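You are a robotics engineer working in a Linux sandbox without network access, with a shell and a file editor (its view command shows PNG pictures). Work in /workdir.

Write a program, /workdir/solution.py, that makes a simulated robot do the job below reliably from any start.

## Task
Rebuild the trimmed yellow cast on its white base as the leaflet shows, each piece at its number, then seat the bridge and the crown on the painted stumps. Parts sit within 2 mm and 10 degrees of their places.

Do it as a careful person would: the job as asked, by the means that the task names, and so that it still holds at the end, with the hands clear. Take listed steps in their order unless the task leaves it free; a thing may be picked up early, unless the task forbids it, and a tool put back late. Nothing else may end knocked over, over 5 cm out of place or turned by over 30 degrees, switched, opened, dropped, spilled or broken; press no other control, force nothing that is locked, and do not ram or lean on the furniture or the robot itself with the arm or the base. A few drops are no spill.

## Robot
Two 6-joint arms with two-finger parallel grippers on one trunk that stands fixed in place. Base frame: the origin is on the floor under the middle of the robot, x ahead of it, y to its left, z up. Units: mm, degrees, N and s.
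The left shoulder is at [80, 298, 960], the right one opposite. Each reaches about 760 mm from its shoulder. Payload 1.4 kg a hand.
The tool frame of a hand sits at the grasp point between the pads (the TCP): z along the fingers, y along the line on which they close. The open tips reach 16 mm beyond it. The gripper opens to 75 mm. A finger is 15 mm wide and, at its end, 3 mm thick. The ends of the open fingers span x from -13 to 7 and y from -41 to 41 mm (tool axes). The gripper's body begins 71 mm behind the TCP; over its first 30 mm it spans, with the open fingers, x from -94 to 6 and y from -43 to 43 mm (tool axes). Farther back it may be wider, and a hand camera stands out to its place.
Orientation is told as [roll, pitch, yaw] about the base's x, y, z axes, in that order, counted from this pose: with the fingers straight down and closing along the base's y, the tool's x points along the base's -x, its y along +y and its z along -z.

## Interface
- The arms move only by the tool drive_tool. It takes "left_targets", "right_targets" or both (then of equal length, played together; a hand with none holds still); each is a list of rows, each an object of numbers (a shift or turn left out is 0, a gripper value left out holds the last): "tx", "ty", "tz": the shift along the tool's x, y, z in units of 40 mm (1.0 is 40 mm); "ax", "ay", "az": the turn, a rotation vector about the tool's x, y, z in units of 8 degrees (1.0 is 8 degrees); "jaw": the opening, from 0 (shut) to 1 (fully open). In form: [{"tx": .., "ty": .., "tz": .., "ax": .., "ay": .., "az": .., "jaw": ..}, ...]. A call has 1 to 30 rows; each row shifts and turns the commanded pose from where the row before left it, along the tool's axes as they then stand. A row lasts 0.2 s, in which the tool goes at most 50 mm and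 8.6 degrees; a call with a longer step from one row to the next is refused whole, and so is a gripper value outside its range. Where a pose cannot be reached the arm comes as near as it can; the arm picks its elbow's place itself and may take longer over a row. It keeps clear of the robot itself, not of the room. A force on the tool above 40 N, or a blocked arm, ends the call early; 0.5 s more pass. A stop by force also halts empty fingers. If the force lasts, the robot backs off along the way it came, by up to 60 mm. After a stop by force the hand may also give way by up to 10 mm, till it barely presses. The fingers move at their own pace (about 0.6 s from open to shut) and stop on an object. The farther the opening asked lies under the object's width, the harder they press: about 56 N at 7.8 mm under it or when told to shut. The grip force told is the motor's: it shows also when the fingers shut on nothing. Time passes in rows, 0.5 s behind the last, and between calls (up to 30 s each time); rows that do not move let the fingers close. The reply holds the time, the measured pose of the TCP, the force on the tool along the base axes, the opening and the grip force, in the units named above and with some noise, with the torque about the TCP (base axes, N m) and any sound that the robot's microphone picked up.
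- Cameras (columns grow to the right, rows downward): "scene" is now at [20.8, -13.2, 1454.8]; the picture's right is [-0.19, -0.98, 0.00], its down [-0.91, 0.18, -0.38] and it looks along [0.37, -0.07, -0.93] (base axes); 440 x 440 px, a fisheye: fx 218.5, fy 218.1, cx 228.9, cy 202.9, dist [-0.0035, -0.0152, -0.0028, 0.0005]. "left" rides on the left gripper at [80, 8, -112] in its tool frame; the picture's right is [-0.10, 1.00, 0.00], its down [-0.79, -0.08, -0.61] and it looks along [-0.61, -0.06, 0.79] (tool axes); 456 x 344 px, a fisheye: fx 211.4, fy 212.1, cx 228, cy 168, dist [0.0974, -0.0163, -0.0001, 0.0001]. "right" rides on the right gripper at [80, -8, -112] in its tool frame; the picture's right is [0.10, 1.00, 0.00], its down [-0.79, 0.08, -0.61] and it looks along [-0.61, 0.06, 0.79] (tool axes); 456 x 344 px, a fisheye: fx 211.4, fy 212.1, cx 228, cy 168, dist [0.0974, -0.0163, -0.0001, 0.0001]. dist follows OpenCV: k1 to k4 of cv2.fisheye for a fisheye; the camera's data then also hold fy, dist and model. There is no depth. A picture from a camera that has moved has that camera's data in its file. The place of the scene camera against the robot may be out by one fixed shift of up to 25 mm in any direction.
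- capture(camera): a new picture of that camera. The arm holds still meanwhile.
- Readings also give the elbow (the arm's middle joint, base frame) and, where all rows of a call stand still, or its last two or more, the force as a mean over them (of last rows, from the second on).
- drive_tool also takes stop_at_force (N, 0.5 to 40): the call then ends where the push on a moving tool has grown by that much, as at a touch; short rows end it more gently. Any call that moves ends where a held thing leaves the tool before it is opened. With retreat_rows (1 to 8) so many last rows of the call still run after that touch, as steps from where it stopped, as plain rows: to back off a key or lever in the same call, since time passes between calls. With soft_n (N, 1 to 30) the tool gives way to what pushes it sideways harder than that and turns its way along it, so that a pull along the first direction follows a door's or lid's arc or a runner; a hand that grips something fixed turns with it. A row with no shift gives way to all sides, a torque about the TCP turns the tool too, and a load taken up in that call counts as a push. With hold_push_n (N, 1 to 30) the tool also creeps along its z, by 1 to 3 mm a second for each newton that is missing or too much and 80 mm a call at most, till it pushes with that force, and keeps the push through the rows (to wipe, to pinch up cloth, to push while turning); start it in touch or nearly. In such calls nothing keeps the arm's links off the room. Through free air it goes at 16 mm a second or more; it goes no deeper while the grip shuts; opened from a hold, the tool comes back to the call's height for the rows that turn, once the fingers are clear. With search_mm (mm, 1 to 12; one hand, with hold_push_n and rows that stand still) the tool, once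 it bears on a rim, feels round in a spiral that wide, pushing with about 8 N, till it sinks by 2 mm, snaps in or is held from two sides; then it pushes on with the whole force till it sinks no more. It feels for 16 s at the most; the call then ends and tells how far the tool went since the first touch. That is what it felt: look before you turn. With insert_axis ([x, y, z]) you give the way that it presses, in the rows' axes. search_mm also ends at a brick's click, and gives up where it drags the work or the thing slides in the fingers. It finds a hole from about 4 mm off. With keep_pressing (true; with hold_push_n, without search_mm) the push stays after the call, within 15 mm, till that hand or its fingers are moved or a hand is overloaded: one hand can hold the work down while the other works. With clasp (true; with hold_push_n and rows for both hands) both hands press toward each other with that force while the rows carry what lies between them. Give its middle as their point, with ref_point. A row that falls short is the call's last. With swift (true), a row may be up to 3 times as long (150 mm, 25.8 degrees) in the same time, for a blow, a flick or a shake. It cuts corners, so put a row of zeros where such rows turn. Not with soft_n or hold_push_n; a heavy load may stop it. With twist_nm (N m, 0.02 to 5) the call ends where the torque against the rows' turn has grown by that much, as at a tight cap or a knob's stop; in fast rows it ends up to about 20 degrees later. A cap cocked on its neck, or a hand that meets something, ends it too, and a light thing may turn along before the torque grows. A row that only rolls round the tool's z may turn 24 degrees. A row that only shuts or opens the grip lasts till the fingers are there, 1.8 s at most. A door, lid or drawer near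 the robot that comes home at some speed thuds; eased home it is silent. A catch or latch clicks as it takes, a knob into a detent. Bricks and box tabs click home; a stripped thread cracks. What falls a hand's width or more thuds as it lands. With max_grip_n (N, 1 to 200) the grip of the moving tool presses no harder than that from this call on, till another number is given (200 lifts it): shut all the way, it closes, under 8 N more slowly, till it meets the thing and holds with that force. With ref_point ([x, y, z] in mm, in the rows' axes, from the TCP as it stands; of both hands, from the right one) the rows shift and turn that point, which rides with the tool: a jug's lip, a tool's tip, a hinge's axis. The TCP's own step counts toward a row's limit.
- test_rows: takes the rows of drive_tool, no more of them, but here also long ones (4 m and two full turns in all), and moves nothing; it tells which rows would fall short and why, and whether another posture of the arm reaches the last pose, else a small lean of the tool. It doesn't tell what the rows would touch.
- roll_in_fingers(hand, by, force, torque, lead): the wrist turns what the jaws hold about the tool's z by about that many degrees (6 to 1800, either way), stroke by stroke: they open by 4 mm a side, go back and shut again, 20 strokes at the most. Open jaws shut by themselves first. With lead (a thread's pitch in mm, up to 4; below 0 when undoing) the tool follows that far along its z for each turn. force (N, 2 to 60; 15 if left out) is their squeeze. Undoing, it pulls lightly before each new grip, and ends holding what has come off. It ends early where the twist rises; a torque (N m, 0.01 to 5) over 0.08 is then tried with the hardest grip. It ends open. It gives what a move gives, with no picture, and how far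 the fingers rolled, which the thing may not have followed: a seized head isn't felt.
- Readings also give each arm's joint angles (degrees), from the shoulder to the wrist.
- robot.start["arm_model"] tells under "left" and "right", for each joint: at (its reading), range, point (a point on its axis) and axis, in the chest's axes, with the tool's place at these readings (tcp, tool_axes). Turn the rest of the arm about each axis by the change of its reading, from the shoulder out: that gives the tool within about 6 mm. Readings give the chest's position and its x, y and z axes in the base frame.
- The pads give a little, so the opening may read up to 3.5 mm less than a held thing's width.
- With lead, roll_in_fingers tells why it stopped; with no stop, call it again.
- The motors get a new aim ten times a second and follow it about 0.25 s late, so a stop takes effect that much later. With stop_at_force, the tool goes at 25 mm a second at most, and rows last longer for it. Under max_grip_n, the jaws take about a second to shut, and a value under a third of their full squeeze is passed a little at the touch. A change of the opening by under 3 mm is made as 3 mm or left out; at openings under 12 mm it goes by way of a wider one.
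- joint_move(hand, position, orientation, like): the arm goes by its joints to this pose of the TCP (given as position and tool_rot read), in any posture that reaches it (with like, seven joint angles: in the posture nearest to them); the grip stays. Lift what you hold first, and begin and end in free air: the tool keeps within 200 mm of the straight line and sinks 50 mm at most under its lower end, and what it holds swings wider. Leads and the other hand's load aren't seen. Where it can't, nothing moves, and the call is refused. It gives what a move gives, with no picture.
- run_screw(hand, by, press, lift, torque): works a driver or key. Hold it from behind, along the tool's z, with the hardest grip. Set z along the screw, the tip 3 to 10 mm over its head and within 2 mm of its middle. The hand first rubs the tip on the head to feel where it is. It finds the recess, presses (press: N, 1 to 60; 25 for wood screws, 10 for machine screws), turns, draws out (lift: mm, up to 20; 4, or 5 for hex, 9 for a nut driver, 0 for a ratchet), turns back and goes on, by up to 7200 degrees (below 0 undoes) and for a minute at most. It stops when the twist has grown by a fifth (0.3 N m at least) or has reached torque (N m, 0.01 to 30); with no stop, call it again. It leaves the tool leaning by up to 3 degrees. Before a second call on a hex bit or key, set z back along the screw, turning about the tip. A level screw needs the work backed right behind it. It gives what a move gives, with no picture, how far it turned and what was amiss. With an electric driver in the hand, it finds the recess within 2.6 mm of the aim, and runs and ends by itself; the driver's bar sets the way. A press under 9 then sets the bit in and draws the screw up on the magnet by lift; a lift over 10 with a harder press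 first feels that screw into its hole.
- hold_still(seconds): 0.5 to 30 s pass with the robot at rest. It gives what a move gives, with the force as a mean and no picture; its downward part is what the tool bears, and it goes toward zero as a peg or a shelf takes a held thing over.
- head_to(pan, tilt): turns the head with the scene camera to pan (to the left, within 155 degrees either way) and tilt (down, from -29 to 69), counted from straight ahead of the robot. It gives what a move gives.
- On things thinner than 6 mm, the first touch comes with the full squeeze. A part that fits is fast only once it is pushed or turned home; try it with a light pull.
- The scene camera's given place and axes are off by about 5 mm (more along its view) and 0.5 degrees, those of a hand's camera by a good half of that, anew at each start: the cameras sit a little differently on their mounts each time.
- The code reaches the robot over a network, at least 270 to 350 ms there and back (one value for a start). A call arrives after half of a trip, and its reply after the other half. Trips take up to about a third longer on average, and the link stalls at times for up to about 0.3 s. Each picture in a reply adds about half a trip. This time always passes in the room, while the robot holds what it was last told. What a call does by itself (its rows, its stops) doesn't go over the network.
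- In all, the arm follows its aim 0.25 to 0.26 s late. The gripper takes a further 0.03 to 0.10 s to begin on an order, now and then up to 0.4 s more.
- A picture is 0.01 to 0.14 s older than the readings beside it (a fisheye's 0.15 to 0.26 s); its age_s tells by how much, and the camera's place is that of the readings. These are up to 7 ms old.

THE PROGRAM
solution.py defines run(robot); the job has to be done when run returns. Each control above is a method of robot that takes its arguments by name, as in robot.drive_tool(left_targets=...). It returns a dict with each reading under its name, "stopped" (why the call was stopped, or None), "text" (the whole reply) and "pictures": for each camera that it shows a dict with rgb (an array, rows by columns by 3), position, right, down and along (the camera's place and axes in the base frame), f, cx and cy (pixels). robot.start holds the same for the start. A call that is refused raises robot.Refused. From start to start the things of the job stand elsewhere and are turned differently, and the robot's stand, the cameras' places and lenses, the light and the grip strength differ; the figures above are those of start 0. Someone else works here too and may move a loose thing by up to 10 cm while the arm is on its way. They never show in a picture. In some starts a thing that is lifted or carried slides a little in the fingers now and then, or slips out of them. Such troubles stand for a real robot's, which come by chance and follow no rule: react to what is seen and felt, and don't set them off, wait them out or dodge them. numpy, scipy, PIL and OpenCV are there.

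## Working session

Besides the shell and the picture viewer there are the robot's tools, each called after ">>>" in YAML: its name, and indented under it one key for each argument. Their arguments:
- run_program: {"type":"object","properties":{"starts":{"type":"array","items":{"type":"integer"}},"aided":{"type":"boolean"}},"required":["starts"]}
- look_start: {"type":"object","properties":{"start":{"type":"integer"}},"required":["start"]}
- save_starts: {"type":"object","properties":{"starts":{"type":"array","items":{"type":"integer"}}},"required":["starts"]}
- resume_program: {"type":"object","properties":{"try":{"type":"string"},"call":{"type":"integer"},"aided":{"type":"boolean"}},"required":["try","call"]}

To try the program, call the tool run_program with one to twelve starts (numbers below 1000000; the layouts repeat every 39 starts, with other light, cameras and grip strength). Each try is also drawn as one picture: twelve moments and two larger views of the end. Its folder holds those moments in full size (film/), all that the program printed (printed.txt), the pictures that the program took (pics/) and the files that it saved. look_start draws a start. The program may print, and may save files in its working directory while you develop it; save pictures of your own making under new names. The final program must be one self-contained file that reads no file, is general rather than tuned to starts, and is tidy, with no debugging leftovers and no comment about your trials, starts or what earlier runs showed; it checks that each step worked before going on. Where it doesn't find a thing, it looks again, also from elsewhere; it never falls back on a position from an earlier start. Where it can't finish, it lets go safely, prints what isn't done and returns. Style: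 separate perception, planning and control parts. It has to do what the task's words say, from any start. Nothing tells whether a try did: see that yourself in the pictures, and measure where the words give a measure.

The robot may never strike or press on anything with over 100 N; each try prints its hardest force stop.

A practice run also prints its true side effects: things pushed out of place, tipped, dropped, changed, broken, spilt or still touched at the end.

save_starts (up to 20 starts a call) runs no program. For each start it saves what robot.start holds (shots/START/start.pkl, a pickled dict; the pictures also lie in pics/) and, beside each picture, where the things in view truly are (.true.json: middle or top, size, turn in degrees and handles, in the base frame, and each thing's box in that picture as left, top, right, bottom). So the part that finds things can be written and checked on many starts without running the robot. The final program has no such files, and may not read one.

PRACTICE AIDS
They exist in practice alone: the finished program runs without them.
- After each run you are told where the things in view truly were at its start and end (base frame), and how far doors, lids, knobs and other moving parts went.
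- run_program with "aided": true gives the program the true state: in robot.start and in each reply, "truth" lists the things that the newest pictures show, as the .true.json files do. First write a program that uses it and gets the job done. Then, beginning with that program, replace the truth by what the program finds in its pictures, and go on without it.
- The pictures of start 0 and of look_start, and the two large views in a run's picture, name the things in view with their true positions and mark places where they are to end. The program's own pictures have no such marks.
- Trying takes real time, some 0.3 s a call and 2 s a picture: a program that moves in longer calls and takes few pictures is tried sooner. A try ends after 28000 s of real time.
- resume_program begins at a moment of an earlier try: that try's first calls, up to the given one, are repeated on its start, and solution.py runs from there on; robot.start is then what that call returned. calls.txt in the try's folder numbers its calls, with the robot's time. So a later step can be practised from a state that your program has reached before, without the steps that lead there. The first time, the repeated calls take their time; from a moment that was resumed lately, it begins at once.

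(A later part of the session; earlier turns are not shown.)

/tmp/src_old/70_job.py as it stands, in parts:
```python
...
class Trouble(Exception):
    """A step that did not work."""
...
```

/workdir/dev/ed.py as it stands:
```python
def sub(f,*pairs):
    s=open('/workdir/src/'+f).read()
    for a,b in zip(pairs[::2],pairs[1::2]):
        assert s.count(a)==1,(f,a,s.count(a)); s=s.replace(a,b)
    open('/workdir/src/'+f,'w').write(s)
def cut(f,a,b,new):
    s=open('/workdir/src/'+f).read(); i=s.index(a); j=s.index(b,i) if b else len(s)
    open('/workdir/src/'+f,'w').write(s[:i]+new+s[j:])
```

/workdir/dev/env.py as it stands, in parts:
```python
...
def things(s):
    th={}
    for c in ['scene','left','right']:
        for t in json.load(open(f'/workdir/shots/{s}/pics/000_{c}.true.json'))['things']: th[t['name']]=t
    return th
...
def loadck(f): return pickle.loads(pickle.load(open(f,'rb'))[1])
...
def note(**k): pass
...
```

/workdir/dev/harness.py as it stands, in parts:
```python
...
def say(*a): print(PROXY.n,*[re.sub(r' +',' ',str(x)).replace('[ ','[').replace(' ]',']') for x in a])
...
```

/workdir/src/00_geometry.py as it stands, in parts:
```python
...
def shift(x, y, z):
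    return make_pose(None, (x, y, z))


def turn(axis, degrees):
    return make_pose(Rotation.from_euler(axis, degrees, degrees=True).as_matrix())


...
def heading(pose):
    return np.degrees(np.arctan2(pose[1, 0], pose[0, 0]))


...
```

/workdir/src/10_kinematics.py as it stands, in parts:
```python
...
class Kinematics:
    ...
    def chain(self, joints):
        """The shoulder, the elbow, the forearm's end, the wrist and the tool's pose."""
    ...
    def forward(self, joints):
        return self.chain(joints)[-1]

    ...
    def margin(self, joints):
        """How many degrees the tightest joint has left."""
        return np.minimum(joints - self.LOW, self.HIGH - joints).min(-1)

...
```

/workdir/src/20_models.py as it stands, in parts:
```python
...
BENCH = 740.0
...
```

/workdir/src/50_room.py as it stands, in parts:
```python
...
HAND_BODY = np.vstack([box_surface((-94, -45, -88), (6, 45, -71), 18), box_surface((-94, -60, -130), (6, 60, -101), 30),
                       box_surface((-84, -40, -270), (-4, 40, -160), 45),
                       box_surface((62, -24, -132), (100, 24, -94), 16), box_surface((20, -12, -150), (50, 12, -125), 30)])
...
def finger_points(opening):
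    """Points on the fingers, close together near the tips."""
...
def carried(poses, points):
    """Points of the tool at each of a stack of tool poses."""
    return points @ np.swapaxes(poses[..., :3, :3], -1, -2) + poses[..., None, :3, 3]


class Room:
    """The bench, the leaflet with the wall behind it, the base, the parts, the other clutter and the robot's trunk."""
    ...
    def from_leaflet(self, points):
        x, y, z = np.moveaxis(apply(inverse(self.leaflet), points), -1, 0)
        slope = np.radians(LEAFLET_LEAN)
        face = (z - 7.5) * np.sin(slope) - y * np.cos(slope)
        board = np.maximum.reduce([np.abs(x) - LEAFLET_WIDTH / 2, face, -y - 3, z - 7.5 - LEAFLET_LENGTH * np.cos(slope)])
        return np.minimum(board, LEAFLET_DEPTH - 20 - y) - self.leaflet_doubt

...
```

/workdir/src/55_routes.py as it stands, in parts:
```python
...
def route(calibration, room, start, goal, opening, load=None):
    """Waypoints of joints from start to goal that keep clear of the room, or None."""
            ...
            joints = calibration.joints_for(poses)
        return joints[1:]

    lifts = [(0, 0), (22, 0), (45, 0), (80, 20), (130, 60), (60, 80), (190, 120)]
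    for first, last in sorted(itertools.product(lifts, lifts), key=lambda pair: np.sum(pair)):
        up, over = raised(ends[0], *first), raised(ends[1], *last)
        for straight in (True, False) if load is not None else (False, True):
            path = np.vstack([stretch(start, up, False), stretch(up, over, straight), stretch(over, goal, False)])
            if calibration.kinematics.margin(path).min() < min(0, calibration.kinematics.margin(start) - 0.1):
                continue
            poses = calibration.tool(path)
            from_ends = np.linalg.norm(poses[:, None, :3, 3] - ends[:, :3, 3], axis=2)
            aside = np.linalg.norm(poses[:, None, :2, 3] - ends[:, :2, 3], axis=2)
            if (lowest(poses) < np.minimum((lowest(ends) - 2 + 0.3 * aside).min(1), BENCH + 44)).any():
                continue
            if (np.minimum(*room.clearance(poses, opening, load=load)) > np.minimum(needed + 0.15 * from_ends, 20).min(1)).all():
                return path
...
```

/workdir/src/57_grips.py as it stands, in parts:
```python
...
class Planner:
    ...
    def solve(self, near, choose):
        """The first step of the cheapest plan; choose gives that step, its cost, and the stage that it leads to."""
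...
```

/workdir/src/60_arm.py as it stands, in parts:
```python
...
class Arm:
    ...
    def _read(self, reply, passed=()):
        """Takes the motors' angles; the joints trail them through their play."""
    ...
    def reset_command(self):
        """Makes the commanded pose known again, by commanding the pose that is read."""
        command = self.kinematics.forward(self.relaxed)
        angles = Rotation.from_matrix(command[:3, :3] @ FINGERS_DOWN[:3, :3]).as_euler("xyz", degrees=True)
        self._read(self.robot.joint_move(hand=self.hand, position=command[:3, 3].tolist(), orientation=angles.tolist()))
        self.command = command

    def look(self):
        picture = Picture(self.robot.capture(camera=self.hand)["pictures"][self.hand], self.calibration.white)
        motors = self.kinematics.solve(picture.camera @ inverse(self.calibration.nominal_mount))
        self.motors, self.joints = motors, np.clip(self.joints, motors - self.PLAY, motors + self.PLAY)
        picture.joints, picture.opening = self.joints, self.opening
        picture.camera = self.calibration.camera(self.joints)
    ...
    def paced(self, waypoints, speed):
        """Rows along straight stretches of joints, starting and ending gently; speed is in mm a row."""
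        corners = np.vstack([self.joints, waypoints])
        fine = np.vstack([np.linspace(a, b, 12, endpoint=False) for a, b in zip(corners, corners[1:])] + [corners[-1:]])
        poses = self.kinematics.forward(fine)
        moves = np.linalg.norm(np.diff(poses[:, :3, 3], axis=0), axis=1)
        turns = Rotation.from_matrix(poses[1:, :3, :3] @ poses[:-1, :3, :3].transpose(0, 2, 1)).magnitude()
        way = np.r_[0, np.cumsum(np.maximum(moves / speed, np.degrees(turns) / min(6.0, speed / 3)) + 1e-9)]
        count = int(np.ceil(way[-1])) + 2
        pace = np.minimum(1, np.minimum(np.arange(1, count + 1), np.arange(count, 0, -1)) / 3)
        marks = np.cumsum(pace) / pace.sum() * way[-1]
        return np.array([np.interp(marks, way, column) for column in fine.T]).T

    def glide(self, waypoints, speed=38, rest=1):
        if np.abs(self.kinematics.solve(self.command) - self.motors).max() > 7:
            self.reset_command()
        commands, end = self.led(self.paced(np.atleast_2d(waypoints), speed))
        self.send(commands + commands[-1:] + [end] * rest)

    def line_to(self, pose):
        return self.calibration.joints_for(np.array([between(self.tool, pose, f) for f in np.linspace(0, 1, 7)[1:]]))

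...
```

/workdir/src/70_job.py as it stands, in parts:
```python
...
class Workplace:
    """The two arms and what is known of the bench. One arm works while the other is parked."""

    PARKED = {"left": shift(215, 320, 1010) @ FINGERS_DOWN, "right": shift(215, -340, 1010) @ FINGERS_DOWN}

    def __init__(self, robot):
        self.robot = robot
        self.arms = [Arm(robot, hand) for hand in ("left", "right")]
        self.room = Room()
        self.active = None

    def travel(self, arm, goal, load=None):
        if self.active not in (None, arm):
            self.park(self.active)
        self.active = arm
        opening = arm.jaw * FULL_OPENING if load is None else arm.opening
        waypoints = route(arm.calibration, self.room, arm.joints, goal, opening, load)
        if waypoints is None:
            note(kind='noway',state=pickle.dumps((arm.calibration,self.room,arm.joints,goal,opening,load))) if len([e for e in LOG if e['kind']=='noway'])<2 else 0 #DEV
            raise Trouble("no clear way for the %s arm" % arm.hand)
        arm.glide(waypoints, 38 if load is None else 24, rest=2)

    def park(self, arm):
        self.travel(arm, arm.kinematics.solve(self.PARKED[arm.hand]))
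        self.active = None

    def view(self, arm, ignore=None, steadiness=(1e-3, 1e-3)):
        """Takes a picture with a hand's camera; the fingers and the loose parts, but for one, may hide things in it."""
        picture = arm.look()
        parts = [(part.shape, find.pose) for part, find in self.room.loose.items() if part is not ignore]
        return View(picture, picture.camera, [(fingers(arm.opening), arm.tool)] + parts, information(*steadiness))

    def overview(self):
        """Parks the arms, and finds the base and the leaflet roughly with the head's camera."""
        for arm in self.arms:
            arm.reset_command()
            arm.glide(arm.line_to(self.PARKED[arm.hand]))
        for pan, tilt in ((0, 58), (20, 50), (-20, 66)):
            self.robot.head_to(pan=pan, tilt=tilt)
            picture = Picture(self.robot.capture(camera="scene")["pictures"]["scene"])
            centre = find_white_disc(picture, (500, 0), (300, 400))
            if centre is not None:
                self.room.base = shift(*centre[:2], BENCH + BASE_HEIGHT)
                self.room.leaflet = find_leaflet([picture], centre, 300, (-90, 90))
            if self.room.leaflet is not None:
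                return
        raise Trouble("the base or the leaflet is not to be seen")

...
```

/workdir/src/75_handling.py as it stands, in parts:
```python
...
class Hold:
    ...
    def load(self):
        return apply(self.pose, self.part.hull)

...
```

```bash
cd /workdir && cat src/75_handling.py src/80_run.py dev/harness.py dev/exp_run.py dev/mk.py dev/ed.py
```

```text
# ======================================================================================
# Control: picking parts up, putting them down and seating them.
# ======================================================================================

@dataclass
class Hold:
    """A part in a hand: its pose in the tool's frame, and the opening that was read on it."""
    arm: Arm
    part: Part
    pose: np.ndarray
    opening: float
    doubt: float

    @property
    def load(self):
        return apply(self.pose, self.part.hull)

    @property
    def foot(self):
        """The middle of the part's lower end, in the tool's frame."""
        return apply(self.pose, (0, 0, -self.part.foot))

    def tool_for(self, pose):
        return pose @ inverse(self.pose)


class Aim:
    """How far a held part's foot may truly be from where it is seen, given where it came to bear.

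    Places are in the seat's frame, with z the height over being home. The sight of the foot errs
    mostly along the line of sight; a landing beside the hole tells by how much.
    """

    def __init__(self, part, sight, doubt):
        self.entry, self.window = part.entry, 1.0 if part.foot else 0.75
        random = np.random.default_rng(0)
        errors = random.normal(size=(6000, 1)) * doubt * sight + random.normal(size=(6000, 3)) * (0.5, 0.5, 0.4)
        self.errors = errors * np.where(random.random((6000, 1)) < 0.2, 2.0, 1.0)
        self.belief = np.ones(len(errors)) / len(errors)
        self.lead = np.zeros(2)

    @property
    def place(self):
        """Where the foot had best be seen as it meets the hole."""
        marks = np.arange(-6, 6.1, 0.2)
        chances = ndimage.gaussian_filter(np.histogram2d(*-self.errors[:, :2].T, marks, weights=self.belief)[0], 3)
        cell = np.unravel_index(chances.argmax(), chances.shape)
        return np.r_[marks[list(cell)] + 0.1, self.entry - self.belief @ self.errors[:, 2]]

    def weigh(self, seen):
        """The belief after the foot was seen to bear somewhere."""
        true = seen + self.errors
        over = np.exp(-(np.linalg.norm(true[:, :2], axis=1) / (self.window + 0.15)) ** 4)
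        height = true[:, 2] - self.entry
        on_top = np.exp(-0.5 * (height / 0.5) ** 2) / 1.25
        sunk = ((height < 0) & (true[:, 2] > -0.8)) / (self.entry + 0.8)
        belief = self.belief * (over * (0.75 * sunk + 0.25 * on_top) + (1 - over) * (0.8 * on_top + 0.02 * sunk)
                                + 0.02 * (height > 0) + 1e-4)
        return belief / belief.sum()

    def height(self, seen):
        """How high over its home the part likely is."""
        return seen[2] + self.weigh(seen) @ self.errors[:, 2]

    def missed(self, seen, aimed):
        self.lead = np.clip(0.8 * self.lead + 0.3 * np.clip(aimed[:2] - seen[:2], -2, 2), -2, 2)
        self.belief = self.weigh(seen)


class Handler(Workplace):
    GRIP_FORCE = 25.0

    def __init__(self, robot):
        super().__init__(robot)
        self.hold = None

    def sight(self, arm, find, reach, doubt):
        """Looks at a loose part. Returns its find, and its pose as this very view has it."""
        view = replace(self.view(arm, find.part), shaded=True)
        patch = Patch(find.seen_in(view), find.part.material, find.middle, reach)
        seen, fit = refit(find, [view], [patch], 4, doubt, 5)
        shot(arm, view, 'sight', [(find.part, fit.pose)], score=seen.score, support=fit.support, d=change_between(find.pose, fit.pose)) #DEV
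        if seen.score < 0.6:
            del self.room.loose[find.part]
            raise Trouble("the %s is not where it was" % find.part.name)
        self.room.loose[find.part] = seen
        return seen, fit.pose

    def feel_floor(self, arm, find, tool, opening):
        """Touches down beside a part with the open fingers, if there is room, to learn the height of what bears it."""
        if find.floor is not None:
            tool = lifted(tool, find.floor - tip_heights(tool, opening - PICK_PLAY))
            body, tips = self.room.clearance(lifted(tool, 4), opening, find.part)
            if body > 11 and tips > 1 and arm.kinematics.margin(arm.calibration.joints_for(tool)) > 2 and arm.lower(tool):
                off = tip_heights(arm.tool, opening - PICK_PLAY) - find.floor + 0.3
                if off > 8:
                    raise Trouble("the fingers do not get down beside the %s" % find.part.name)
                return off
        return None

    def pick(self, find, arm, grip):
        """Takes a part with a grip and lifts it clear."""
        part, opening = find.part, grip.widths + PICK_PLAY
        tool = find.pose @ grip.poses
        rise = hover_rise(tool, part, find.pose)
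        arm.jaw = opening / FULL_OPENING
        self.travel(arm, arm.calibration.joints_for(lifted(tool, rise)))
        arm.reset_command()
        planned, (find, pose) = find, self.sight(arm, find, 14, 2.5)
        if np.any(np.greater(separation(planned.pose, find.pose), (12, 15))):
            raise Trouble("the %s has been moved" % part.name)
        for _ in range(3):
            arm.slide(lifted(pose @ grip.poses, rise - 10))
            find, pose = self.sight(arm, find, 6, 2.0)
            if np.linalg.norm(arm.miss(pose @ grip.poses, PAD_MIDDLE)[:2]) < 2.5:
                break
        off = self.feel_floor(arm, find, pose @ grip.poses, opening)
        if off is not None:
            find, pose = self.sight(arm, find.raised(off), 6, 0.5)
        arm.slide(pose @ grip.poses, 5)
        for tries in range(6):
            find, pose = self.sight(arm, find, 5, 2.0 if off is None else 0.5)
            miss = arm.miss(pose @ grip.poses, PAD_MIDDLE)
            if np.abs(miss[:3] / (1.0, 1.0, 0.6)).max() < 1 + 0.15 * tries or tries == 5:
                break
            arm.nudge(miss, PAD_MIDDLE, (1, 1, 1.5, 0.4, 0.4, 0.4))
        if np.abs(miss[:3]).max() > 2.5:
            raise Trouble("the fingers do not get to the %s" % part.name)
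        slip = to_twist(shift(*-PAD_MIDDLE) @ inverse(arm.tool) @ pose @ grip.poses @ shift(*PAD_MIDDLE)) * [1, 0, 1, 0, 1, 0]
        held = shift(*PAD_MIDDLE) @ from_twist(slip) @ shift(*-PAD_MIDDLE) @ inverse(grip.poses)
        arm.set_fingers(0, 7, max_grip_n=self.GRIP_FORCE)
        say('pick', part.name, arm.hand, 'tilt', round(np.degrees(np.arcsin(tool[2, 0]))), 'off', off and round(off, 1), 'tries', tries, miss, 'w', round(grip.widths, 1), arm.opening, 'sc %.2f' % find.score) #DEV
        del self.room.loose[part]
        if not -4 < arm.opening - grip.widths < 1.5:
            self.room.loose[part] = find
            raise Trouble("the fingers do not hold the %s as meant" % part.name)
        self.hold = Hold(arm, part, held, arm.opening, 3.0 if off is None else 1.5)
        arm.rise(13, 4)
        arm.rise(24 - 10 * (not find.racked))
        self.hold.pose = self.watch_hold(self.view(arm))

    def watch_hold(self, view, cast=None):
        """Checks the held part in a view. Returns its pose in the tool's frame."""
        hold = self.hold
        if hold.arm.opening < hold.opening - 3.5:
            raise Trouble("the %s has left the fingers" % hold.part.name)
        bodies = [] if cast is None else [(cast_shape(tuple(self.room.seated)), cast)]
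        local = in_frame(replace(view, shaded=True), hold.arm.tool, bodies)
        fit, score, slid = track_held(local, hold.part, hold.pose, -hold.arm.tool[2, :3])
        shot(hold.arm, view, 'held', [(hold.part, hold.arm.tool @ fit.pose)], cast=cast, seated=list(self.room.seated), score=score, support=fit.support, held=hold.pose, d=change_between(hold.pose, fit.pose)) #DEV
        if slid:
            say('slid', fmt(change_between(hold.pose, fit.pose))) #DEV
            hold.pose, hold.doubt = fit.pose, 3.0
        return fit.pose

    def let_go(self, play):
        """Opens the fingers by some play, and draws them up and away."""
        hold, self.hold = self.hold, None
        hold.arm.relax()
        hold.arm.set_fingers(hold.opening + 1 + play)
        hold.arm.rise(hover_rise(hold.arm.tool, hold.part, hold.arm.tool @ hold.pose))

    def put_down(self, pose):
        """Sets the held part down on the bench at a pose."""
        hold, arm = self.hold, self.hold.arm
        self.travel(arm, arm.calibration.joints_for(lifted(hold.tool_for(pose), 28)), hold.load)
        arm.reset_command()
        hold.pose = self.watch_hold(self.view(arm))
        arm.slide(lifted(hold.tool_for(pose), 7))
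        for _ in range(3):
            miss = arm.miss(lifted(hold.tool_for(pose), 7), hold.foot)
            if np.linalg.norm(miss[3:5]) > 0.6:
                arm.nudge(miss, hold.foot, (0.05, 0.05, 0.2, 1, 1, 0.1))
        tool = hold.tool_for(pose)
        if not arm.lower(make_pose(tool[:3, :3], (*arm.tool[:2, 3], tool[2, 3]))):
            raise Trouble("the %s does not meet the bench" % hold.part.name)
        find = Find(hold.part, pose).moved_to(arm.tool @ hold.pose)
        say('put', fmt(change_between(pose, arm.tool @ hold.pose))) #DEV
        self.let_go(PICK_PLAY - 2)
        self.room.loose[find.part] = find
        self.room.map_heights()
        self.sight(arm, find, 8, 2.5)

    def watch_seat(self, base, play=2.5):
        """Looks at the held part and the base. Returns the base's pose as this view has it, and the part's in the tool."""
        hold, view = self.hold, self.view(self.hold.arm)
        fit = follow_base(in_frame(view, np.eye(4), [(hold.part.shape, hold.arm.tool @ hold.pose)]), base, self.room.seated, play)
        note(kind='base', support=fit.support, evidence=fit.evidence, d=change_between(base, fit.pose)) #DEV
        if fit.support < 0.5:
            shot(hold.arm, view, 'lost', [], cast=base, seated=list(self.room.seated), support=fit.support) #DEV
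            raise BaseMoved("the base is not where it was")
        return fit.pose, self.watch_hold(view, fit.pose)

    def approach_seat(self, beside):
        """Brings the held part to just over a place beside its seat. Returns what watch_seat does."""
        hold, arm, part = self.hold, self.hold.arm, self.hold.part
        hover = Planner.SEAT_HOVER + part.foot - part.seat[2, 3]
        over = self.room.base @ part.seat @ shift(*beside, hover)
        self.travel(arm, arm.calibration.joints_for(hold.tool_for(over)), hold.load)
        arm.reset_command()
        base, held = self.watch_seat(self.room.base, 4.0)
        if separation(base, self.room.base)[0] > 6:
            self.room.base = shift(*base[:2, 3], BENCH + BASE_HEIGHT) @ turn("z", heading(base))
        for height in (part.entry + 13, part.entry + 4):
            for _ in range(3):
                before, goal = hold.pose, part.seat @ shift(*beside, height)
                arm.slide(base @ goal @ inverse(held), 6)
                base, held = self.watch_seat(base)
                miss = arm.miss(base @ goal @ inverse(held), hold.foot)
                if np.linalg.norm(miss[:2]) < 3 and np.linalg.norm(miss[3:]) < 2.5 and hold.pose is before:
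                    break
        return base, held

    def insert(self):
        """Touches the held part down beside its seat, pecks it in and presses it home."""
        hold, arm, part = self.hold, self.hold.arm, self.hold.part
        beside = landing_beside(part, self.room.seated)
        base, held = self.approach_seat(beside)

        def seen():
            return apply(inverse(base @ part.seat) @ arm.tool @ held, (0, 0, -part.foot)) + [0, 0, part.foot]

        sight = unit((inverse(base @ part.seat) @ arm.tool)[:3, :3] @ (hold.foot - arm.calibration.mount[:3, 3]))
        aim, aimed, bearing, pose = Aim(part, sight, hold.doubt), np.r_[beside, part.entry], False, hold.pose
        line = '' #DEV
        for _ in range(20):
            arm.peck(arm.miss(base @ part.seat @ shift(*aimed + [*aim.lead, 0]) @ inverse(held), hold.foot), hold.foot, bearing)
            base, held = self.watch_seat(base)
            if hold.pose is not pose:
                aim, pose = Aim(part, sight, hold.doubt), hold.pose
            bearing = True
            line += ' %s' % seen().round(1) #DEV
            if aim.height(seen()) < part.entry - 1.0:
                for force in (6, 11, 16):
                    before = seen()[2]
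                    arm.press(force, hold.foot)
                    base, held = self.watch_seat(base)
                    line += ' P%s' % seen().round(1) #DEV
                    if force > 6 and (aim.height(seen()) < 0.8 or before - seen()[2] < 0.4):
                        break
                if aim.height(seen()) < 0.5 * part.entry and np.linalg.norm(seen()[:2] - aim.place[:2]) < 2.5:
                    say('in', line, 'aim', aim.place.round(1), 'h %.1f' % aim.height(seen()), fmt(to_twist(inverse(base @ part.seat) @ arm.tool @ held))[3:]) #DEV
                    return self.let_go(RELEASE_PLAY - 1)
                aim.missed(seen(), seen())
                arm.relax()
                arm.rise(aim.place[2] + 3 - seen()[2], 4)
                base, held = self.watch_seat(base)
                bearing = False
            else:
                aim.missed(seen(), aimed)
            aimed = aim.place
        say('out', line) #DEV
        raise Trouble("the %s does not go in" % part.name)

    def side_view(self, part, others=()):
        """A near, low view of a part's seat, from another side than the other views."""
        seat = self.room.base @ part.seat
        point = apply(seat, (0, 0, 4))
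        sides = [unit(view.camera[:3, 3] - point) for view in others]
        return self.close_view(point, lambda d: 2 * np.abs(d[..., 2] - 0.5) + 0.7 * np.maximum(0.7 + d @ seat[:3, 1], 0)
                               + sum(2 * np.maximum(d @ side - 0.5, 0) for side in sides))

    def push_home(self, part):
        """Presses on top of a part in its seat with the shut fingers."""
        room, corners = self.room, part.shape.corners
        top = np.r_[0, 0, corners[np.linalg.norm(corners[:, :2], axis=1) < 6, 2].max()]
        tools = upright_tool(*(a.ravel() for a in np.meshgrid(np.arange(0, 360, 15), np.arange(-40, 21, 8))))
        points = np.c_[np.clip(-40 * tools[:, 2, 0], -5, 6), np.zeros(len(tools)), np.full(len(tools), 16.0)]
        tools[:, :3, 3] = apply(room.base @ part.seat, top) - np.einsum("nij,nj->ni", tools[:, :3, :3], points)
        costs = reach_costs([arm.calibration for arm in self.arms], tools, (0, 25)) + 2 * (1 + tools[:, 2, 2])
        add_crowding(room, part, costs, tools, np.zeros(len(tools)), -0.5, 2.5)
        index, best = np.unravel_index(costs.argmin(), costs.shape)
        if not np.isfinite(costs[index, best]):
            raise Trouble("no hand can press on the %s" % part.name)
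        arm, tool, base = self.arms[index], inverse(room.base) @ tools[best], room.base
        arm.jaw = 0.0
        self.travel(arm, arm.calibration.joints_for(lifted(base @ tool, 25)))
        arm.reset_command()
        for height in (12, 7):
            base = follow_base(self.view(arm), base, set_in_order(room.seated + [part]), 3).pose
            arm.slide(lifted(base @ tool, height))
        if arm.lower(base @ tool):
            arm.press(12, points[best], 0.6)
            arm.relax()
        arm.rise(25)

    def check_seat(self, part):
        """Makes sure that a part sits right, pressing it home if it is high; else it counts as loose again."""
        room, views = self.room, []
        for tries in range(4):
            views.append(self.side_view(part, views))
            offset, score = fit_seated(views, room.base, part, room.seated)
            shot(self.active, views[-1], 'check', [(part, room.base @ part.seat @ offset)], cast=room.base, seated=list(room.seated), score=score, d=to_twist(offset)) #DEV
            say('check', fmt(to_twist(offset)), round(score, 2)) #DEV
            angle = separation(np.eye(4), offset)[1]
            if score > 0.85 and offset[2, 3] < 1.2 and np.linalg.norm(offset[:2, 3]) < 1.6 and angle < 7:
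                room.seated = set_in_order(room.seated + [part])
                return
            if len(views) > 1 and tries < 3:
                if score < 0.85 or offset[2, 3] > part.entry - 1 or angle > 15:
                    break
                self.push_home(part)
                views = []
        room.seated = [other for other in room.seated if other is not part]
        if score > 0.85:
            room.loose[part] = Find(part, room.base @ part.seat @ offset, floor=None)
        raise Trouble("the %s does not sit right" % part.name)


# ======================================================================================
# The job.
# ======================================================================================

class Job(Handler):
    def get_ready(self):
        self.overview()
        self.calibrate()
        self.survey()
        self.find_parts()

    def recover(self, trouble):
        """Draws the working hand clear after a step that went wrong, with its part if it still has it."""
        arm, hold = self.active, self.hold
        if arm is not None:
            arm.reset_command()
            if hold is not None and arm.opening < hold.opening - 3.5:
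                self.hold = None
            if self.hold is None and 3 < arm.opening < 45 and arm.jaw == 0:
                arm.set_fingers(arm.opening + RELEASE_PLAY)
            lowest = apply(arm.tool, PAD_CORNERS if self.hold is None else hold.load)[:, 2].min()
            floor = BENCH + (BASE_HEIGHT + 33 if self.room.from_base(arm.tool[:3, 3] * [1, 1, 0]) < 25 else 48)
            if lowest < floor - 3:
                arm.rise(floor - lowest)
        if isinstance(trouble, BaseMoved):
            self.find_cast()
            self.room.map_heights()

    def place(self, part):
        """Takes a part to its seat, changing the grip on the way or beginning again as often as need be."""
        shunned, stuck = [], False
        for _ in range(6):
            try:
                find = None if self.hold else self.room.loose.get(part) or self.seek(part)
                planner = Planner(part, self.room, [arm.calibration for arm in self.arms], shunned)
                if find:
                    index, grip = planner.first_grip(find)
                    shunned.append((index, grip.poses))
                    self.pick(find, self.arms[index], grip)
                hold = self.hold
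                stage = planner.destination(self.arms.index(hold.arm), hold.pose, hold.opening + 1, hold.arm.tool[:3, 3], stuck)
                if stage is None:
                    stuck = True
                    self.insert()
                    stuck = False
                    return self.check_seat(part)
                stuck = False
                self.put_down(stage)
            except Trouble as trouble:
                print("Trouble:", trouble)
                stuck = stuck and self.hold is not None and not isinstance(trouble, BaseMoved)
                self.recover(trouble)
        raise Trouble("the %s could not be seated" % part.name)


import pickle, sys, types, base64, zlib, time, traceback
np.set_printoptions(suppress=True, precision=2, linewidth=200)
PROXY=None; LOG=[]
def get_proxy(): return PROXY
class Proxy:
    def __init__(self, robot):
        global PROXY
        self.r=robot; self.n=0; self.start=robot.start; self.Refused=robot.Refused; PROXY=self; self.last=robot.start
        m=types.ModuleType(__name__); m.__dict__.update(globals()); sys.modules[__name__]=m
    def __reduce__(self): return (get_proxy,())
    def __getattr__(self,name):
        if name.startswith('__'): raise AttributeError(name)
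        def call(**k):
            self.n+=1; self.last=getattr(self.r,name)(**k); return self.last
        return call
def checkpoint(name,*state):
    pickle.dump((PROXY.n,pickle.dumps(state)),open('ck_%s.pkl'%name,'wb')); print('CK',name,PROXY.n)
def restore():
    n,s=pickle.loads(zlib.decompress(base64.b64decode(CK))); PROXY.n=n; return pickle.loads(s)
def note(**k): LOG.append(dict(k,call=PROXY.n))
def save_log(): pickle.dump(LOG,open('log.pkl','wb'))
def snap(arm,**k):
    p=arm.look(); note(kind='pic',hand=arm.hand,camera=p.camera,joints=p.joints,tool=arm.tool,opening=arm.opening,**k); return p
def _by_name(name): return [p for p in PARTS if p.name==name][0]
Part.__reduce__=lambda self:(_by_name,(self.name,))

def fmt(c): return (np.asarray(c)*[1,1,1,57.3,57.3,57.3]).round(1)
def say(*a): print(PROXY.n,*[re.sub(r' +',' ',str(x)).replace('[ ','[').replace(' ]',']') for x in a])
import re
def shot(arm,view,what,parts,**k):
    p=view.picture; note(kind='shot',what=what,hand=arm.hand,rgb=cv2.imencode('.png',np.uint8(np.clip(p.rgb,0,255)))[1],camera=view.camera,opening=arm.opening,tool=arm.tool,joints=arm.joints,parts=parts,focal=p.focal,centre=p.centre,dist=p.distortion,truth=PROXY.last.get('truth'),**k)
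def run(robot):
    robot=Proxy(robot); t0=time.process_time()
    try:
        if CK: w,=restore()
        else:
            w=Job(robot); w.get_ready(); checkpoint('0',w)
            say([(p.name[:5],round(float(f.score),2),round(lean(f.pose)),'R'*int(f.racked)) for p,f in w.room.loose.items()])
        for k,part in enumerate(PARTS):
            if part not in w.room.seated:
                w.place(part); checkpoint(str(k+1),w)
        w.park(w.active)
    except Exception: print(traceback.format_exc()[-900:])
    finally: save_log(); say('cpu',round(time.process_time()-t0))
import sys,glob,base64,zlib,ast,pickle
s=''.join(open(f).read() for f in sorted(glob.glob('/workdir/src/*.py')))
if len(sys.argv)>1: s+=open('/workdir/dev/harness.py').read()
else: s=''.join(l for l in s.splitlines(True) if not l.rstrip().endswith('#DEV'))
ck=None
for a in sys.argv[1:]:
    if a.endswith('.pkl'):
        b=open(a,'rb').read(); ck=base64.b64encode(zlib.compress(b)).decode(); print('resume at call',pickle.loads(b)[0])
    else: s+='\n'+open(a).read()
if len(sys.argv)>1: s+='\nCK=%r\n'%ck
ast.parse(s); open('/workdir/solution.py','w').write(s); print(s.count('\n'),'lines')
def sub(f,*pairs):
    s=open('/workdir/src/'+f).read()
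    for a,b in zip(pairs[::2],pairs[1::2]):
        assert s.count(a)==1,(f,a,s.count(a)); s=s.replace(a,b)
    open('/workdir/src/'+f,'w').write(s)
def cut(f,a,b,new):
    s=open('/workdir/src/'+f).read(); i=s.index(a); j=s.index(b,i) if b else len(s)
    open('/workdir/src/'+f,'w').write(s[:i]+new+s[j:])
```

```bash
cd /workdir && cat dev/env.py dev/t_plan.py dev/exp_t.py dev/sv.py dev/tr.py; ls runs | tail -8; ls shots/0 shots/0/pics; cat shots/0/pics/*scene.true.json | head -c 1500
```

```text
import glob,pickle,json,sys,time
for _f in sorted(glob.glob('/workdir/src/*.py')): exec(compile(open(_f).read(),_f,'exec'))
np.set_printoptions(suppress=True,precision=2,linewidth=200)
def loadpic(f,white=(1,1,1)):
    d=json.load(open(f[:-4]+'.json')); d['rgb']=cv2.imread(f)[...,::-1]
    return Picture(d,white)
def things(s):
    th={}
    for c in ['scene','left','right']:
        for t in json.load(open(f'/workdir/shots/{s}/pics/000_{c}.true.json'))['things']: th[t['name']]=t
    return th
def draw(view,bodies,size=360,half=None,rot=True,text='',ticks=True,centre=None):
    pic=view.picture
    uv=pic.pixels(apply(inverse(view.camera)@bodies[0][1],bodies[0][0].corners))
    c=(uv.min(0)+uv.max(0))/2 if centre is None else np.array(centre,float); half=half or max(14,np.ptp(uv,axis=0).max()*0.62); k=size/2/half; sg=-1 if rot else 1
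    g=(np.arange(size)-size/2+.5)/k*sg
    im=pic.sample(np.stack(np.meshgrid(g+c[0],g+c[1]),-1),interpolation=cv2.INTER_CUBIC)
    im=np.clip(im*235/max(1,np.percentile(im,99.5)),0,255).astype(np.uint8)[...,::-1].copy()
    to=lambda p:tuple(np.int32(((p-c)*k*sg+size/2-.5)*16))
    for sh,T in bodies:
        e=Edges(view,sh,T,2)
        if not len(e.index): continue
        gap,sure,tot=e.misses(T,0.8)
        for p,n,gp,t,f in zip(e.pixels,e.normal,gap,tot,e.faint):
            col=(255,0,255) if t<0.2 else (255,200,0) if f else (0,0,255)
            cv2.circle(im,to(p),14,col,-1,cv2.LINE_AA,4)
            if t>0.2 and ticks: cv2.line(im,to(p),to(p+n*gp*3),(0,255,0),1,cv2.LINE_AA,4)
    cv2.putText(im,text,(3,13),0,.42,(0,255,255),1,cv2.LINE_AA)
    return im
def sheet(ims,cols,out='/workdir/dev/a.png'):
    ims=list(ims)
    while len(ims)%cols: ims.append(np.zeros_like(ims[0]))
    cv2.imwrite(out,np.vstack([np.hstack(ims[i:i+cols]) for i in range(0,len(ims),cols)]))
sys.modules['<run_path>']=sys.modules['__main__']
def get_proxy(): return None
def loadck(f): return pickle.loads(pickle.load(open(f,'rb'))[1])
def loadlog(d):
    L=pickle.load(open(d+'/log.pkl','rb'))
    for e in L:
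        if e.get('kind')=='pic':
            fs=sorted(glob.glob(d+'/pics/*_%s.png'%e['hand'])); e['dir']=d
    return L
def logpic(e):
    d=json.load(open('/workdir/shots/0/pics/000_left.json')); d['rgb']=e['rgb']; p=Picture(d); p.camera=e['camera']; p.joints=e['joints']; p.opening=e['opening']; return p
def whole(p,scale=1):
    return cv2.resize(np.uint8(np.clip(p.rgb,0,255))[::-1,::-1,::-1],None,fx=scale,fy=scale,interpolation=cv2.INTER_AREA)

def note(**k): pass
def _by_name(name): return [p for p in PARTS if p.name==name][0]
def say(*a): pass
def shot(*a,**k): pass
def fmt(c): return (np.asarray(c)*[1,1,1,57.3,57.3,57.3]).round(1)
exec(open('/workdir/dev/env.py').read())
w,=loadck('runs/021_start7/ck_survey.pkl'); room=w.room; th=things(7); cals=[Calibration(h) for h in('left','right')]
b=th['white cast base']; room.base=shift(*b['centre'][:2],794)@turn('z',b['yaw'])
for p in PIECES:
    t=th[p.name]; racked=t['foot_top_z'][0]>743
    rest=p.upright if t['tilt']<45 else [r for r in p.rests if abs(r[2,0])>.9][0]
    room.loose[p]=Find(p,shift(*t['centre'][:2],740+5*racked)@turn('z',t['yaw'])@rest,racked,740+14.8*racked)
room.loose[BRIDGE]=Find(BRIDGE,shift(481,68,762.3)@turn('z',-46),True,754.8); room.loose[CROWN]=Find(CROWN,shift(640,-87,762.3)@turn('z',-46),True,754.8)
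room.map_heights()
for p in PARTS:
    grips_of(p); f=room.loose[p]; t=time.time(); row=p.name
    try:
      for it in range(3):
        pl=Planner(p,room,cals); i,g=pl.first_grip(f); T=f.pose@g.poses; del room.loose[p]
        d=pl.destination(i,inverse(g.poses),g.widths,T[:3,3]); row+=' | arm%d tilt %d c%.1f'%(i,np.degrees(np.arcsin(T[2,0])),g.costs)
        if d is None: row+=' seat tilt %d'%np.degrees(np.arcsin(g.poses[2,0])); break
        row+=' stage %s lean %d tilt %d'%(d[:2,3].round(),lean(d),np.degrees(np.arcsin((d@g.poses)[2,0]))); f=room.loose[p]=Find(p,d)
    except Trouble as e: row+=str(e)
    room.seated.append(p); print(row,'%.1fs'%(time.time()-t))
def run(robot):
    robot=Proxy(robot); w=Job(robot)
    for arm in w.arms:
        arm.reset_command(); arm.glide(arm.line_to(w.PARKED[arm.hand]))
    arm=w.arms[0]; arm.glide(arm.line_to(shift(330,100,950)@FINGERS_DOWN)); arm.reset_command()
    def test(T):
        tw=to_twist(inverse(arm.command)@T); st=np.r_[tw[:3]/40,np.degrees(tw[3:])/8].tolist()
        return robot.test_rows(left_targets=[dict(zip(("tx","ty","tz","ax","ay","az"),st))])
    shown=0; res=[]
    for y,yaw,pitch,z in [(-79,-133,0,757),(-79,-133,0,790),(-79,-90,0,757),(-79,42,0,757),(0,0,0,757),(0,0,20,757),(0,0,-25,757),(60,-60,0,757),(60,-120,0,757),(60,0,0,757),(150,0,0,757),(150,-90,0,757),(0,0,0,820),(0,0,0,860),(0,0,0,900),(0,-45,-25,757),(0,-90,-25,757),(0,-130,25,757)]:
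        lo,hi=170.,360.; last=''
        for _ in range(6):
            x=(lo+hi)/2; T=shift(x,y,z)@upright_tool(yaw,pitch)
            r=test(T); bad='short' in r['text'] and 'no row' not in r['text'].lower()
            if shown<3: print(r['text'][:300]); shown+=1
            if bad: lo=x; last=r['text']
            else: hi=x
        T=shift(hi,y,z)@upright_tool(yaw,pitch); B=apply(T,HAND_BODY); res.append((T,last))
        say(y,yaw,pitch,z,'x',round(hi),B[B[:,0].argmin()].round(),round(float(arm.kinematics.margin(arm.kinematics.solve(T)))),last[-90:].replace('\n',' '))
    pickle.dump(res,open('res.pkl','wb'))
exec(open('/workdir/dev/env.py').read())
def logview(e):
    d=json.load(open('/workdir/shots/0/pics/000_left.json')); d['rgb']=cv2.imdecode(e['rgb'],1); p=Picture(d)
    p.focal,p.centre,p.distortion,p.camera,p.joints,p.opening=e['focal'],e['centre'],e['dist'],e['camera'],e['joints'],e['opening']
    return View(p,p.camera,[(fingers(e['opening']),e['tool'])])
def shots(d,lo=0,hi=1e9,what=None):
    return [e for e in pickle.load(open(d+'/log.pkl','rb')) if e['kind']=='shot' and lo<=e['call']<=hi and (what is None or e['what'] in what)]
def tile(e,size=300,half=50):
    v=logview(e); bodies=[(p.shape,T) for p,T in e['parts']]
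    if e.get('cast') is not None: bodies.append((cast_shape(tuple(e['seated'])),e['cast']))
    c=v.picture.project(apply(e['parts'][0][1],e['parts'][0][0].middle)) if e['parts'] else None
    own=v.others; ims=None
    v.others=own+bodies[1:]+bodies[:1]
    return draw(v,bodies+own,size,half if c is not None else None,text='%d %s %s'%(e['call'],e['what'],' '.join('%.2f'%e[k] for k in('score','support') if k in e)),ticks=False,centre=c)
if sys.argv[0].endswith('sv.py'):
    d=glob.glob('/workdir/runs/%s*'%sys.argv[1])[0]; a=sys.argv[2:]
    E=shots(d,float(a[0]) if a else 0,float(a[1]) if len(a)>1 else 1e9,a[2].split(',') if len(a)>2 and a[2]!='-' else None)
    n=int(a[3]) if len(a)>3 else 15
    E=[E[k] for k in np.unique(np.linspace(0,len(E)-1,n).round().astype(int))]
    sheet([tile(e,half=float(a[4]) if len(a)>4 else 50) for e in E],min(5,len(E)))
exec(open('/workdir/dev/sv.py').read())
def true_pose(e,part):
    t=[t for t in e['truth'] or [] if t['name'].endswith(part.name)]
    return t[0] if t else None
def table(d,lo=0,hi=1e9,what=None):
  for e in shots(d,lo,hi,what):
    if not e['parts']: continue
    p,T=e['parts'][0]; t=true_pose(e,p); b=[x for x in e['truth'] or [] if 'cast base' in x['name']]
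    row='%d %s %-6s'%(e['call'],e['what'],p.name[:6])
    if e.get('cast') is not None and b and t:
        B=shift(*b[0]['centre'][:2],794)@turn('z',b[0]['yaw'])
        row+=' est %s true %s base err %s'%((apply(inverse(e['cast']@p.seat)@T,p.middle)-p.middle).round(1),(apply(inverse(B@p.seat),t['centre'])-p.middle).round(1),fmt(change_between(B,e['cast'])))
    elif t: row+=' err %s'%(apply(T,p.middle)-t['centre']).round(1)
    print(re.sub(' +',' ',row),'tilt',round(lean(T)),t and t['tilt'],'%.2f'%e.get('score',e.get('support')))
import re
if sys.argv[0].endswith('tr.py'):
    a=sys.argv; table(glob.glob('/workdir/runs/%s*'%a[1])[0],float(a[2]),float(a[3]),a[4].split(',') if len(a)>4 else None)
021_start5
021_start7
022_start5
023_start2
023_start5
024_start2
025_start0
025_start4
shots/0:
pics
start.pkl

shots/0/pics:
000_left.json
000_left.png
000_left.true.json
000_right.json
000_right.png
000_right.true.json
000_scene.json
000_scene.png
000_scene.true.json
{"time_s": 0.0, "things": [{"name": "white cast base", "centre": [465.0, 83.0, 767.0], "size": [100.0, 100.0, 54.0], "yaw": -34.0, "tilt": 0, "foot_top_z": [740.0, 794.0], "box": [165, 150, 191, 177]}, {"name": "gap piece", "centre": [518.0, 201.0, 751.0], "size": [11.0, 14.0, 22.0], "yaw": -60.0, "tilt": 0, "foot_top_z": [740.0, 762.0]}, {"name": "blue die", "centre": [478.0, 254.0, 754.0], "size": [8.0, 14.0, 28.0], "yaw": 89.0, "tilt": 0, "foot_top_z": [740.0, 768.0]}, {"name": "short front piece", "centre": [363.0, 137.0, 760.0], "size": [31.0, 16.0, 31.0], "yaw": -41.0, "tilt": 0, "foot_top_z": [745.0, 776.0]}, {"name": "long front piece", "centre": [358.0, 9.0, 755.0], "size": [38.0, 18.0, 31.0], "yaw": 125.0, "tilt": 0, "foot_top_z": [740.0, 771.0]}, {"name": "green die", "centre": [274.0, 50.0, 754.0], "size":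 [11.0, 14.0, 28.0], "yaw": 173.0, "tilt": 0, "foot_top_z": [740.0, 768.0]}, {"name": "molar piece", "centre": [435.0, -38.0, 745.0], "size": [10.0, 14.0, 31.0], "yaw": 65.0, "tilt": 90, "foot_top_z": [740.0, 750.0]}, {"name": "porcelain bridge", "centre": [412.0, 196.0, 766.0], "size": [28.0, 11.0, 9.0], "yaw": -41.0, "tilt": 0, "foot_top_z": [762.0, 771.0]}, {"name": "wooden die rack", "centre": [362.0, 137.0, 753.0], "size": [48.0, 190.0, 27.0], "yaw": -41.0, "tilt": 0, "foot_top_z": [740.0, 767.0], "box": [145, 175, 193, 211]}, {"name": "wooden die rack", "centre": [589.0, 34.0, 753.0], "size": [48.0, 190.0, 27.0], "yaw": -46.0, "tilt": 0, "foot_top_z": [740.
```

```bash
cd /workdir && cat > dev/t_park.py <<'E'
exec(open('/workdir/dev/env.py').read())
print([k for k in things(0)])
K=Kinematics('left')
def wall(s):
    th=things(s); t=[v for k,v in th.items() if 'leaflet' in k][0]
    r=Room(); r.leaflet_doubt=0
    r.leaflet=shift(*t['centre'][:2],BENCH)@turn('z',t['yaw']-90)
    return t,r
t,r=wall(0); print(t)
w,=loadck('runs/025_start4/ck_0.pkl'); print(w.room.leaflet[:3,3],heading(w.room.leaflet),wall(4)[0])
for s in range(0,20,3):
    st=pickle.load(open(f'shots/{s}/start.pkl','rb')); print(s,st['left_joint angles'],st['right_joint angles'])
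E
python dev/t_park.py
```

```text
['white cast base', 'gap piece', 'blue die', 'short front piece', 'long front piece', 'green die', 'molar piece', 'porcelain bridge', 'wooden die rack', 'bur stand', 'cast leaflet', 'black sanding drum']
{'name': 'cast leaflet', 'centre': [703.0, 215.0, 873.0], 'size': [420.0, 193.0, 265.0], 'yaw': -45.0, 'tilt': 0, 'foot_top_z': [740.0, 1005.0], 'box': [229, 192, 432, 353]}
[612.33 159.32 740.  ] -37.33333333333329 {'name': 'cast leaflet', 'centre': [671.0, 234.0, 873.0], 'size': [420.0, 193.0, 265.0], 'yaw': -38.0, 'tilt': 0, 'foot_top_z': [740.0, 1005.0], 'box': [322, 182, 487, 333]}
0 [5.9, -0.5, 0.0, 105.9, 74.4, 89.6, 5.8] [44.2, 16.9, 0.0, 85.6, 77.2, 89.5, 43.9]
3 [29.7, 13.1, 0.0, 90.5, 76.1, 89.6, 29.4] [-32.2, 5.3, 0.0, 100.2, 74.6, 90.6, -32.0]
6 [15.4, 11.9, 0.0, 91.6, 75.6, 90.1, 15.4] [-21.6, 6.1, 0.0, 99.6, 74.4, 90.6, -21.4]
9 [29.8, 13.5, 0.0, 89.8, 76.6, 90.4, 29.8] [9.6, 15.4, 0.0, 87.3, 76.8, 89.6, 9.7]
12 [28.0, 9.9, 0.0, 94.2, 75.2, 89.3, 27.7] [-35.1, 4.7, 0.0, 100.7, 74.5, 90.7, -34.7]
15 [30.2, 14.0, 0.0, 89.1, 76.6, 89.3, 30.0] [29.9, 14.1, 0.0, 81.1, 85.7, 89.7, 29.6]
18 [17.5, 15.2, 0.0, 87.8, 76.5, 90.3, 17.5] [-22.7, 5.7, 0.0, 99.4, 75.0, 90.3, -22.5]
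```

```bash
cd /workdir && cat > dev/t_park.py <<'E'
exec(open('/workdir/dev/env.py').read())
K=Kinematics('left')
def wall(s):
    th=things(s); t=[v for k,v in th.items() if 'leaflet' in k][0]
    r=Room(); r.leaflet_doubt=0
    r.leaflet=shift(*t['centre'][:2],BENCH)@turn('z',t['yaw'])@shift(0,-96,0)
    return r
for P in ([0,-50,95,45,90,0],[0,-55,105,55,90,0],[0,-45,115,65,90,0],[0,-60,110,60,90,0]):
  P=np.array(P,float); print(P,[np.round(x) for x in K.chain(P)[1:4]],K.forward(P)[:3,3].round())
  row=[]
  for s in range(20):
    st=pickle.load(open(f'shots/{s}/start.pkl','rb')); q=np.delete(st['left_joint angles'],2); r=wall(s)
    path=K.forward(np.linspace(q,P,20)); d=r.from_leaflet(carried(path,np.vstack([HAND_BODY,finger_points(75)]))).min(1)
    row.append('%d/%d/%d'%(d[0],d.min(),d[-1]))
  print(' '.join(row))
E
python dev/t_park.py
```

```text
[  0. -50.  95.  45.  90.   0.] [array([-122.,  300., 1130.]), array([   9.,  300., 1345.]), array([  83.,  300., 1345.])] [ 249.  300. 1301.]Traceback (most recent call last):
  File "/workdir/dev/t_park.py", line 12, in <module>
    st=pickle.load(open(f'shots/{s}/start.pkl','rb')); q=np.delete(st['left_joint angles'],2); r=wall(s)
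                                                                                                 ~~~~^^^
  File "/workdir/dev/t_park.py", line 4, in wall
    th=things(s); t=[v for k,v in th.items() if 'leaflet' in k][0]
                    ~~~~~~~~~~~~~~~~~~~~~~~~~~~~~~~~~~~~~~~~~~~^^^
IndexError: list index out of range
```

```bash
cd /workdir && sed -i "s/  for s in range(20):/  for s in [s for s in range(20) if 'cast leaflet' in things(s)]:/; s/row.append('%d\/%d\/%d'%(d\[0\]/row.append('%d:%d\/%d\/%d'%(s,d[0]/" dev/t_park.py && python dev/t_park.py
```

```text
[  0. -50.  95.  45.  90.   0.] [array([-122.,  300., 1130.]), array([   9.,  300., 1345.]), array([  83.,  300., 1345.])] [ 249.  300. 1301.]
0:190/190/298 1:177/156/201 2:210/188/233 3:229/218/257 4:155/155/243 5:104/104/259 6:165/165/260 8:216/216/321 9:118/89/128 10:147/126/158 12:169/161/211 14:191/182/234 15:220/204/240 18:164/164/267 19:140/91/115
[  0. -55. 105.  55.  90.   0.] [array([-136.,  300., 1111.]), array([  13.,  300., 1315.]), array([  84.,  300., 1296.])] [ 234.  300. 1210.]
0:190/190/308 1:177/167/211 2:210/199/244 3:229/229/266 4:155/155/252 5:104/104/269 6:165/165/270 8:216/216/331 9:118/100/137 10:147/136/167 12:169/169/221 14:191/191/245 15:220/214/250 18:164/164/278 19:140/99/124
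[  0. -45. 115.  65.  90.   0.] [array([-107.,  300., 1147.]), array([ 103.,  300., 1287.]), array([ 155.,  300., 1235.])] [ 242.  300. 1086.]
0:190/190/278 1:177/165/188 2:210/198/221 3:229/227/243 4:155/155/228 5:104/104/245 6:165/165/245 8:216/216/299 9:118/98/114 10:147/133/143 12:169/169/199 14:191/191/222 15:220/212/226 18:164/164/252 19:140/92/100
[  0. -60. 110.  60.  90.   0.] [array([-149.,  300., 1092.]), array([   0.,  300., 1295.]), array([  70.,  300., 1270.])] [ 211.  300. 1172.]
0:190/190/324 1:177/174/228 2:210/207/261 3:229/229/282 4:155/155/265 5:104/104/284 6:165/165/285 8:216/216/347 9:118/107/153 10:147/143/182 12:169/169/238 14:191/191/262 15:220/220/265 18:164/164/294 19:140/106/137
```

```bash
cd /workdir && cat > /tmp/e.py <<'E'
exec(open('/workdir/dev/ed.py').read())
cut('70_job.py','    PARKED =','    def __init__','''    READY = np.array([0.0, -12, 112, 72, 90, 0])
    PARKED = np.array([0.0, -52, 97, 47, 90, 0])

''')
cut('70_job.py','        waypoints = route(','    def view(','''        waypoints = route(arm.calibration, self.room, arm.joints, goal, opening, load)
        if waypoints is None:
            legs = [route(arm.calibration, self.room, *ends, opening, load) for ends in ((arm.joints, self.READY), (self.READY, goal))]
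            note(kind='noway',state=pickle.dumps((arm.calibration,self.room,arm.joints,goal,opening,load))) if len([e for e in LOG if e['kind']=='noway'])<2 else 0; say('via ready') #DEV
            if any(leg is None for leg in legs):
                raise Trouble("no clear way for the %s arm" % arm.hand)
            waypoints = np.vstack(legs)
        arm.glide(waypoints, 42 if load is None else 24, rest=2)

    def park(self, arm):
        self.travel(arm, self.PARKED)
        self.active = None

''')
sub('70_job.py','arm.glide(arm.line_to(self.PARKED[arm.hand]))','arm.glide(self.PARKED)')
sub('55_routes.py','calibration.kinematics.margin(start) - 0.1)','calibration.kinematics.margin(np.array([start, goal])).min()) - 1')
sub('60_arm.py','''        self._read(self.robot.joint_move(hand=self.hand, position=command[:3, 3].tolist(), orientation=angles.tolist()))
        self.command = command
''','''        try:
            self._read(self.robot.joint_move(hand=self.hand, position=command[:3, 3].tolist(), orientation=angles.tolist()))
        except self.robot.Refused:
            say('REFUSED', self.motors.round()) #DEV
            if np.abs(self.kinematics.solve(self.command) - self.motors).max() < 2:
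                return
        self.command = command
''','min(6.0, speed / 3)','min(7.0, speed / 3.5)' )
E
python /tmp/e.py && sed -i 's/min(7.0, speed \/ 3.5)/min(7.0, speed \/ 3)/' src/60_arm.py && python dev/mk.py dev/exp_run.py
```

```text
2502 lines
```

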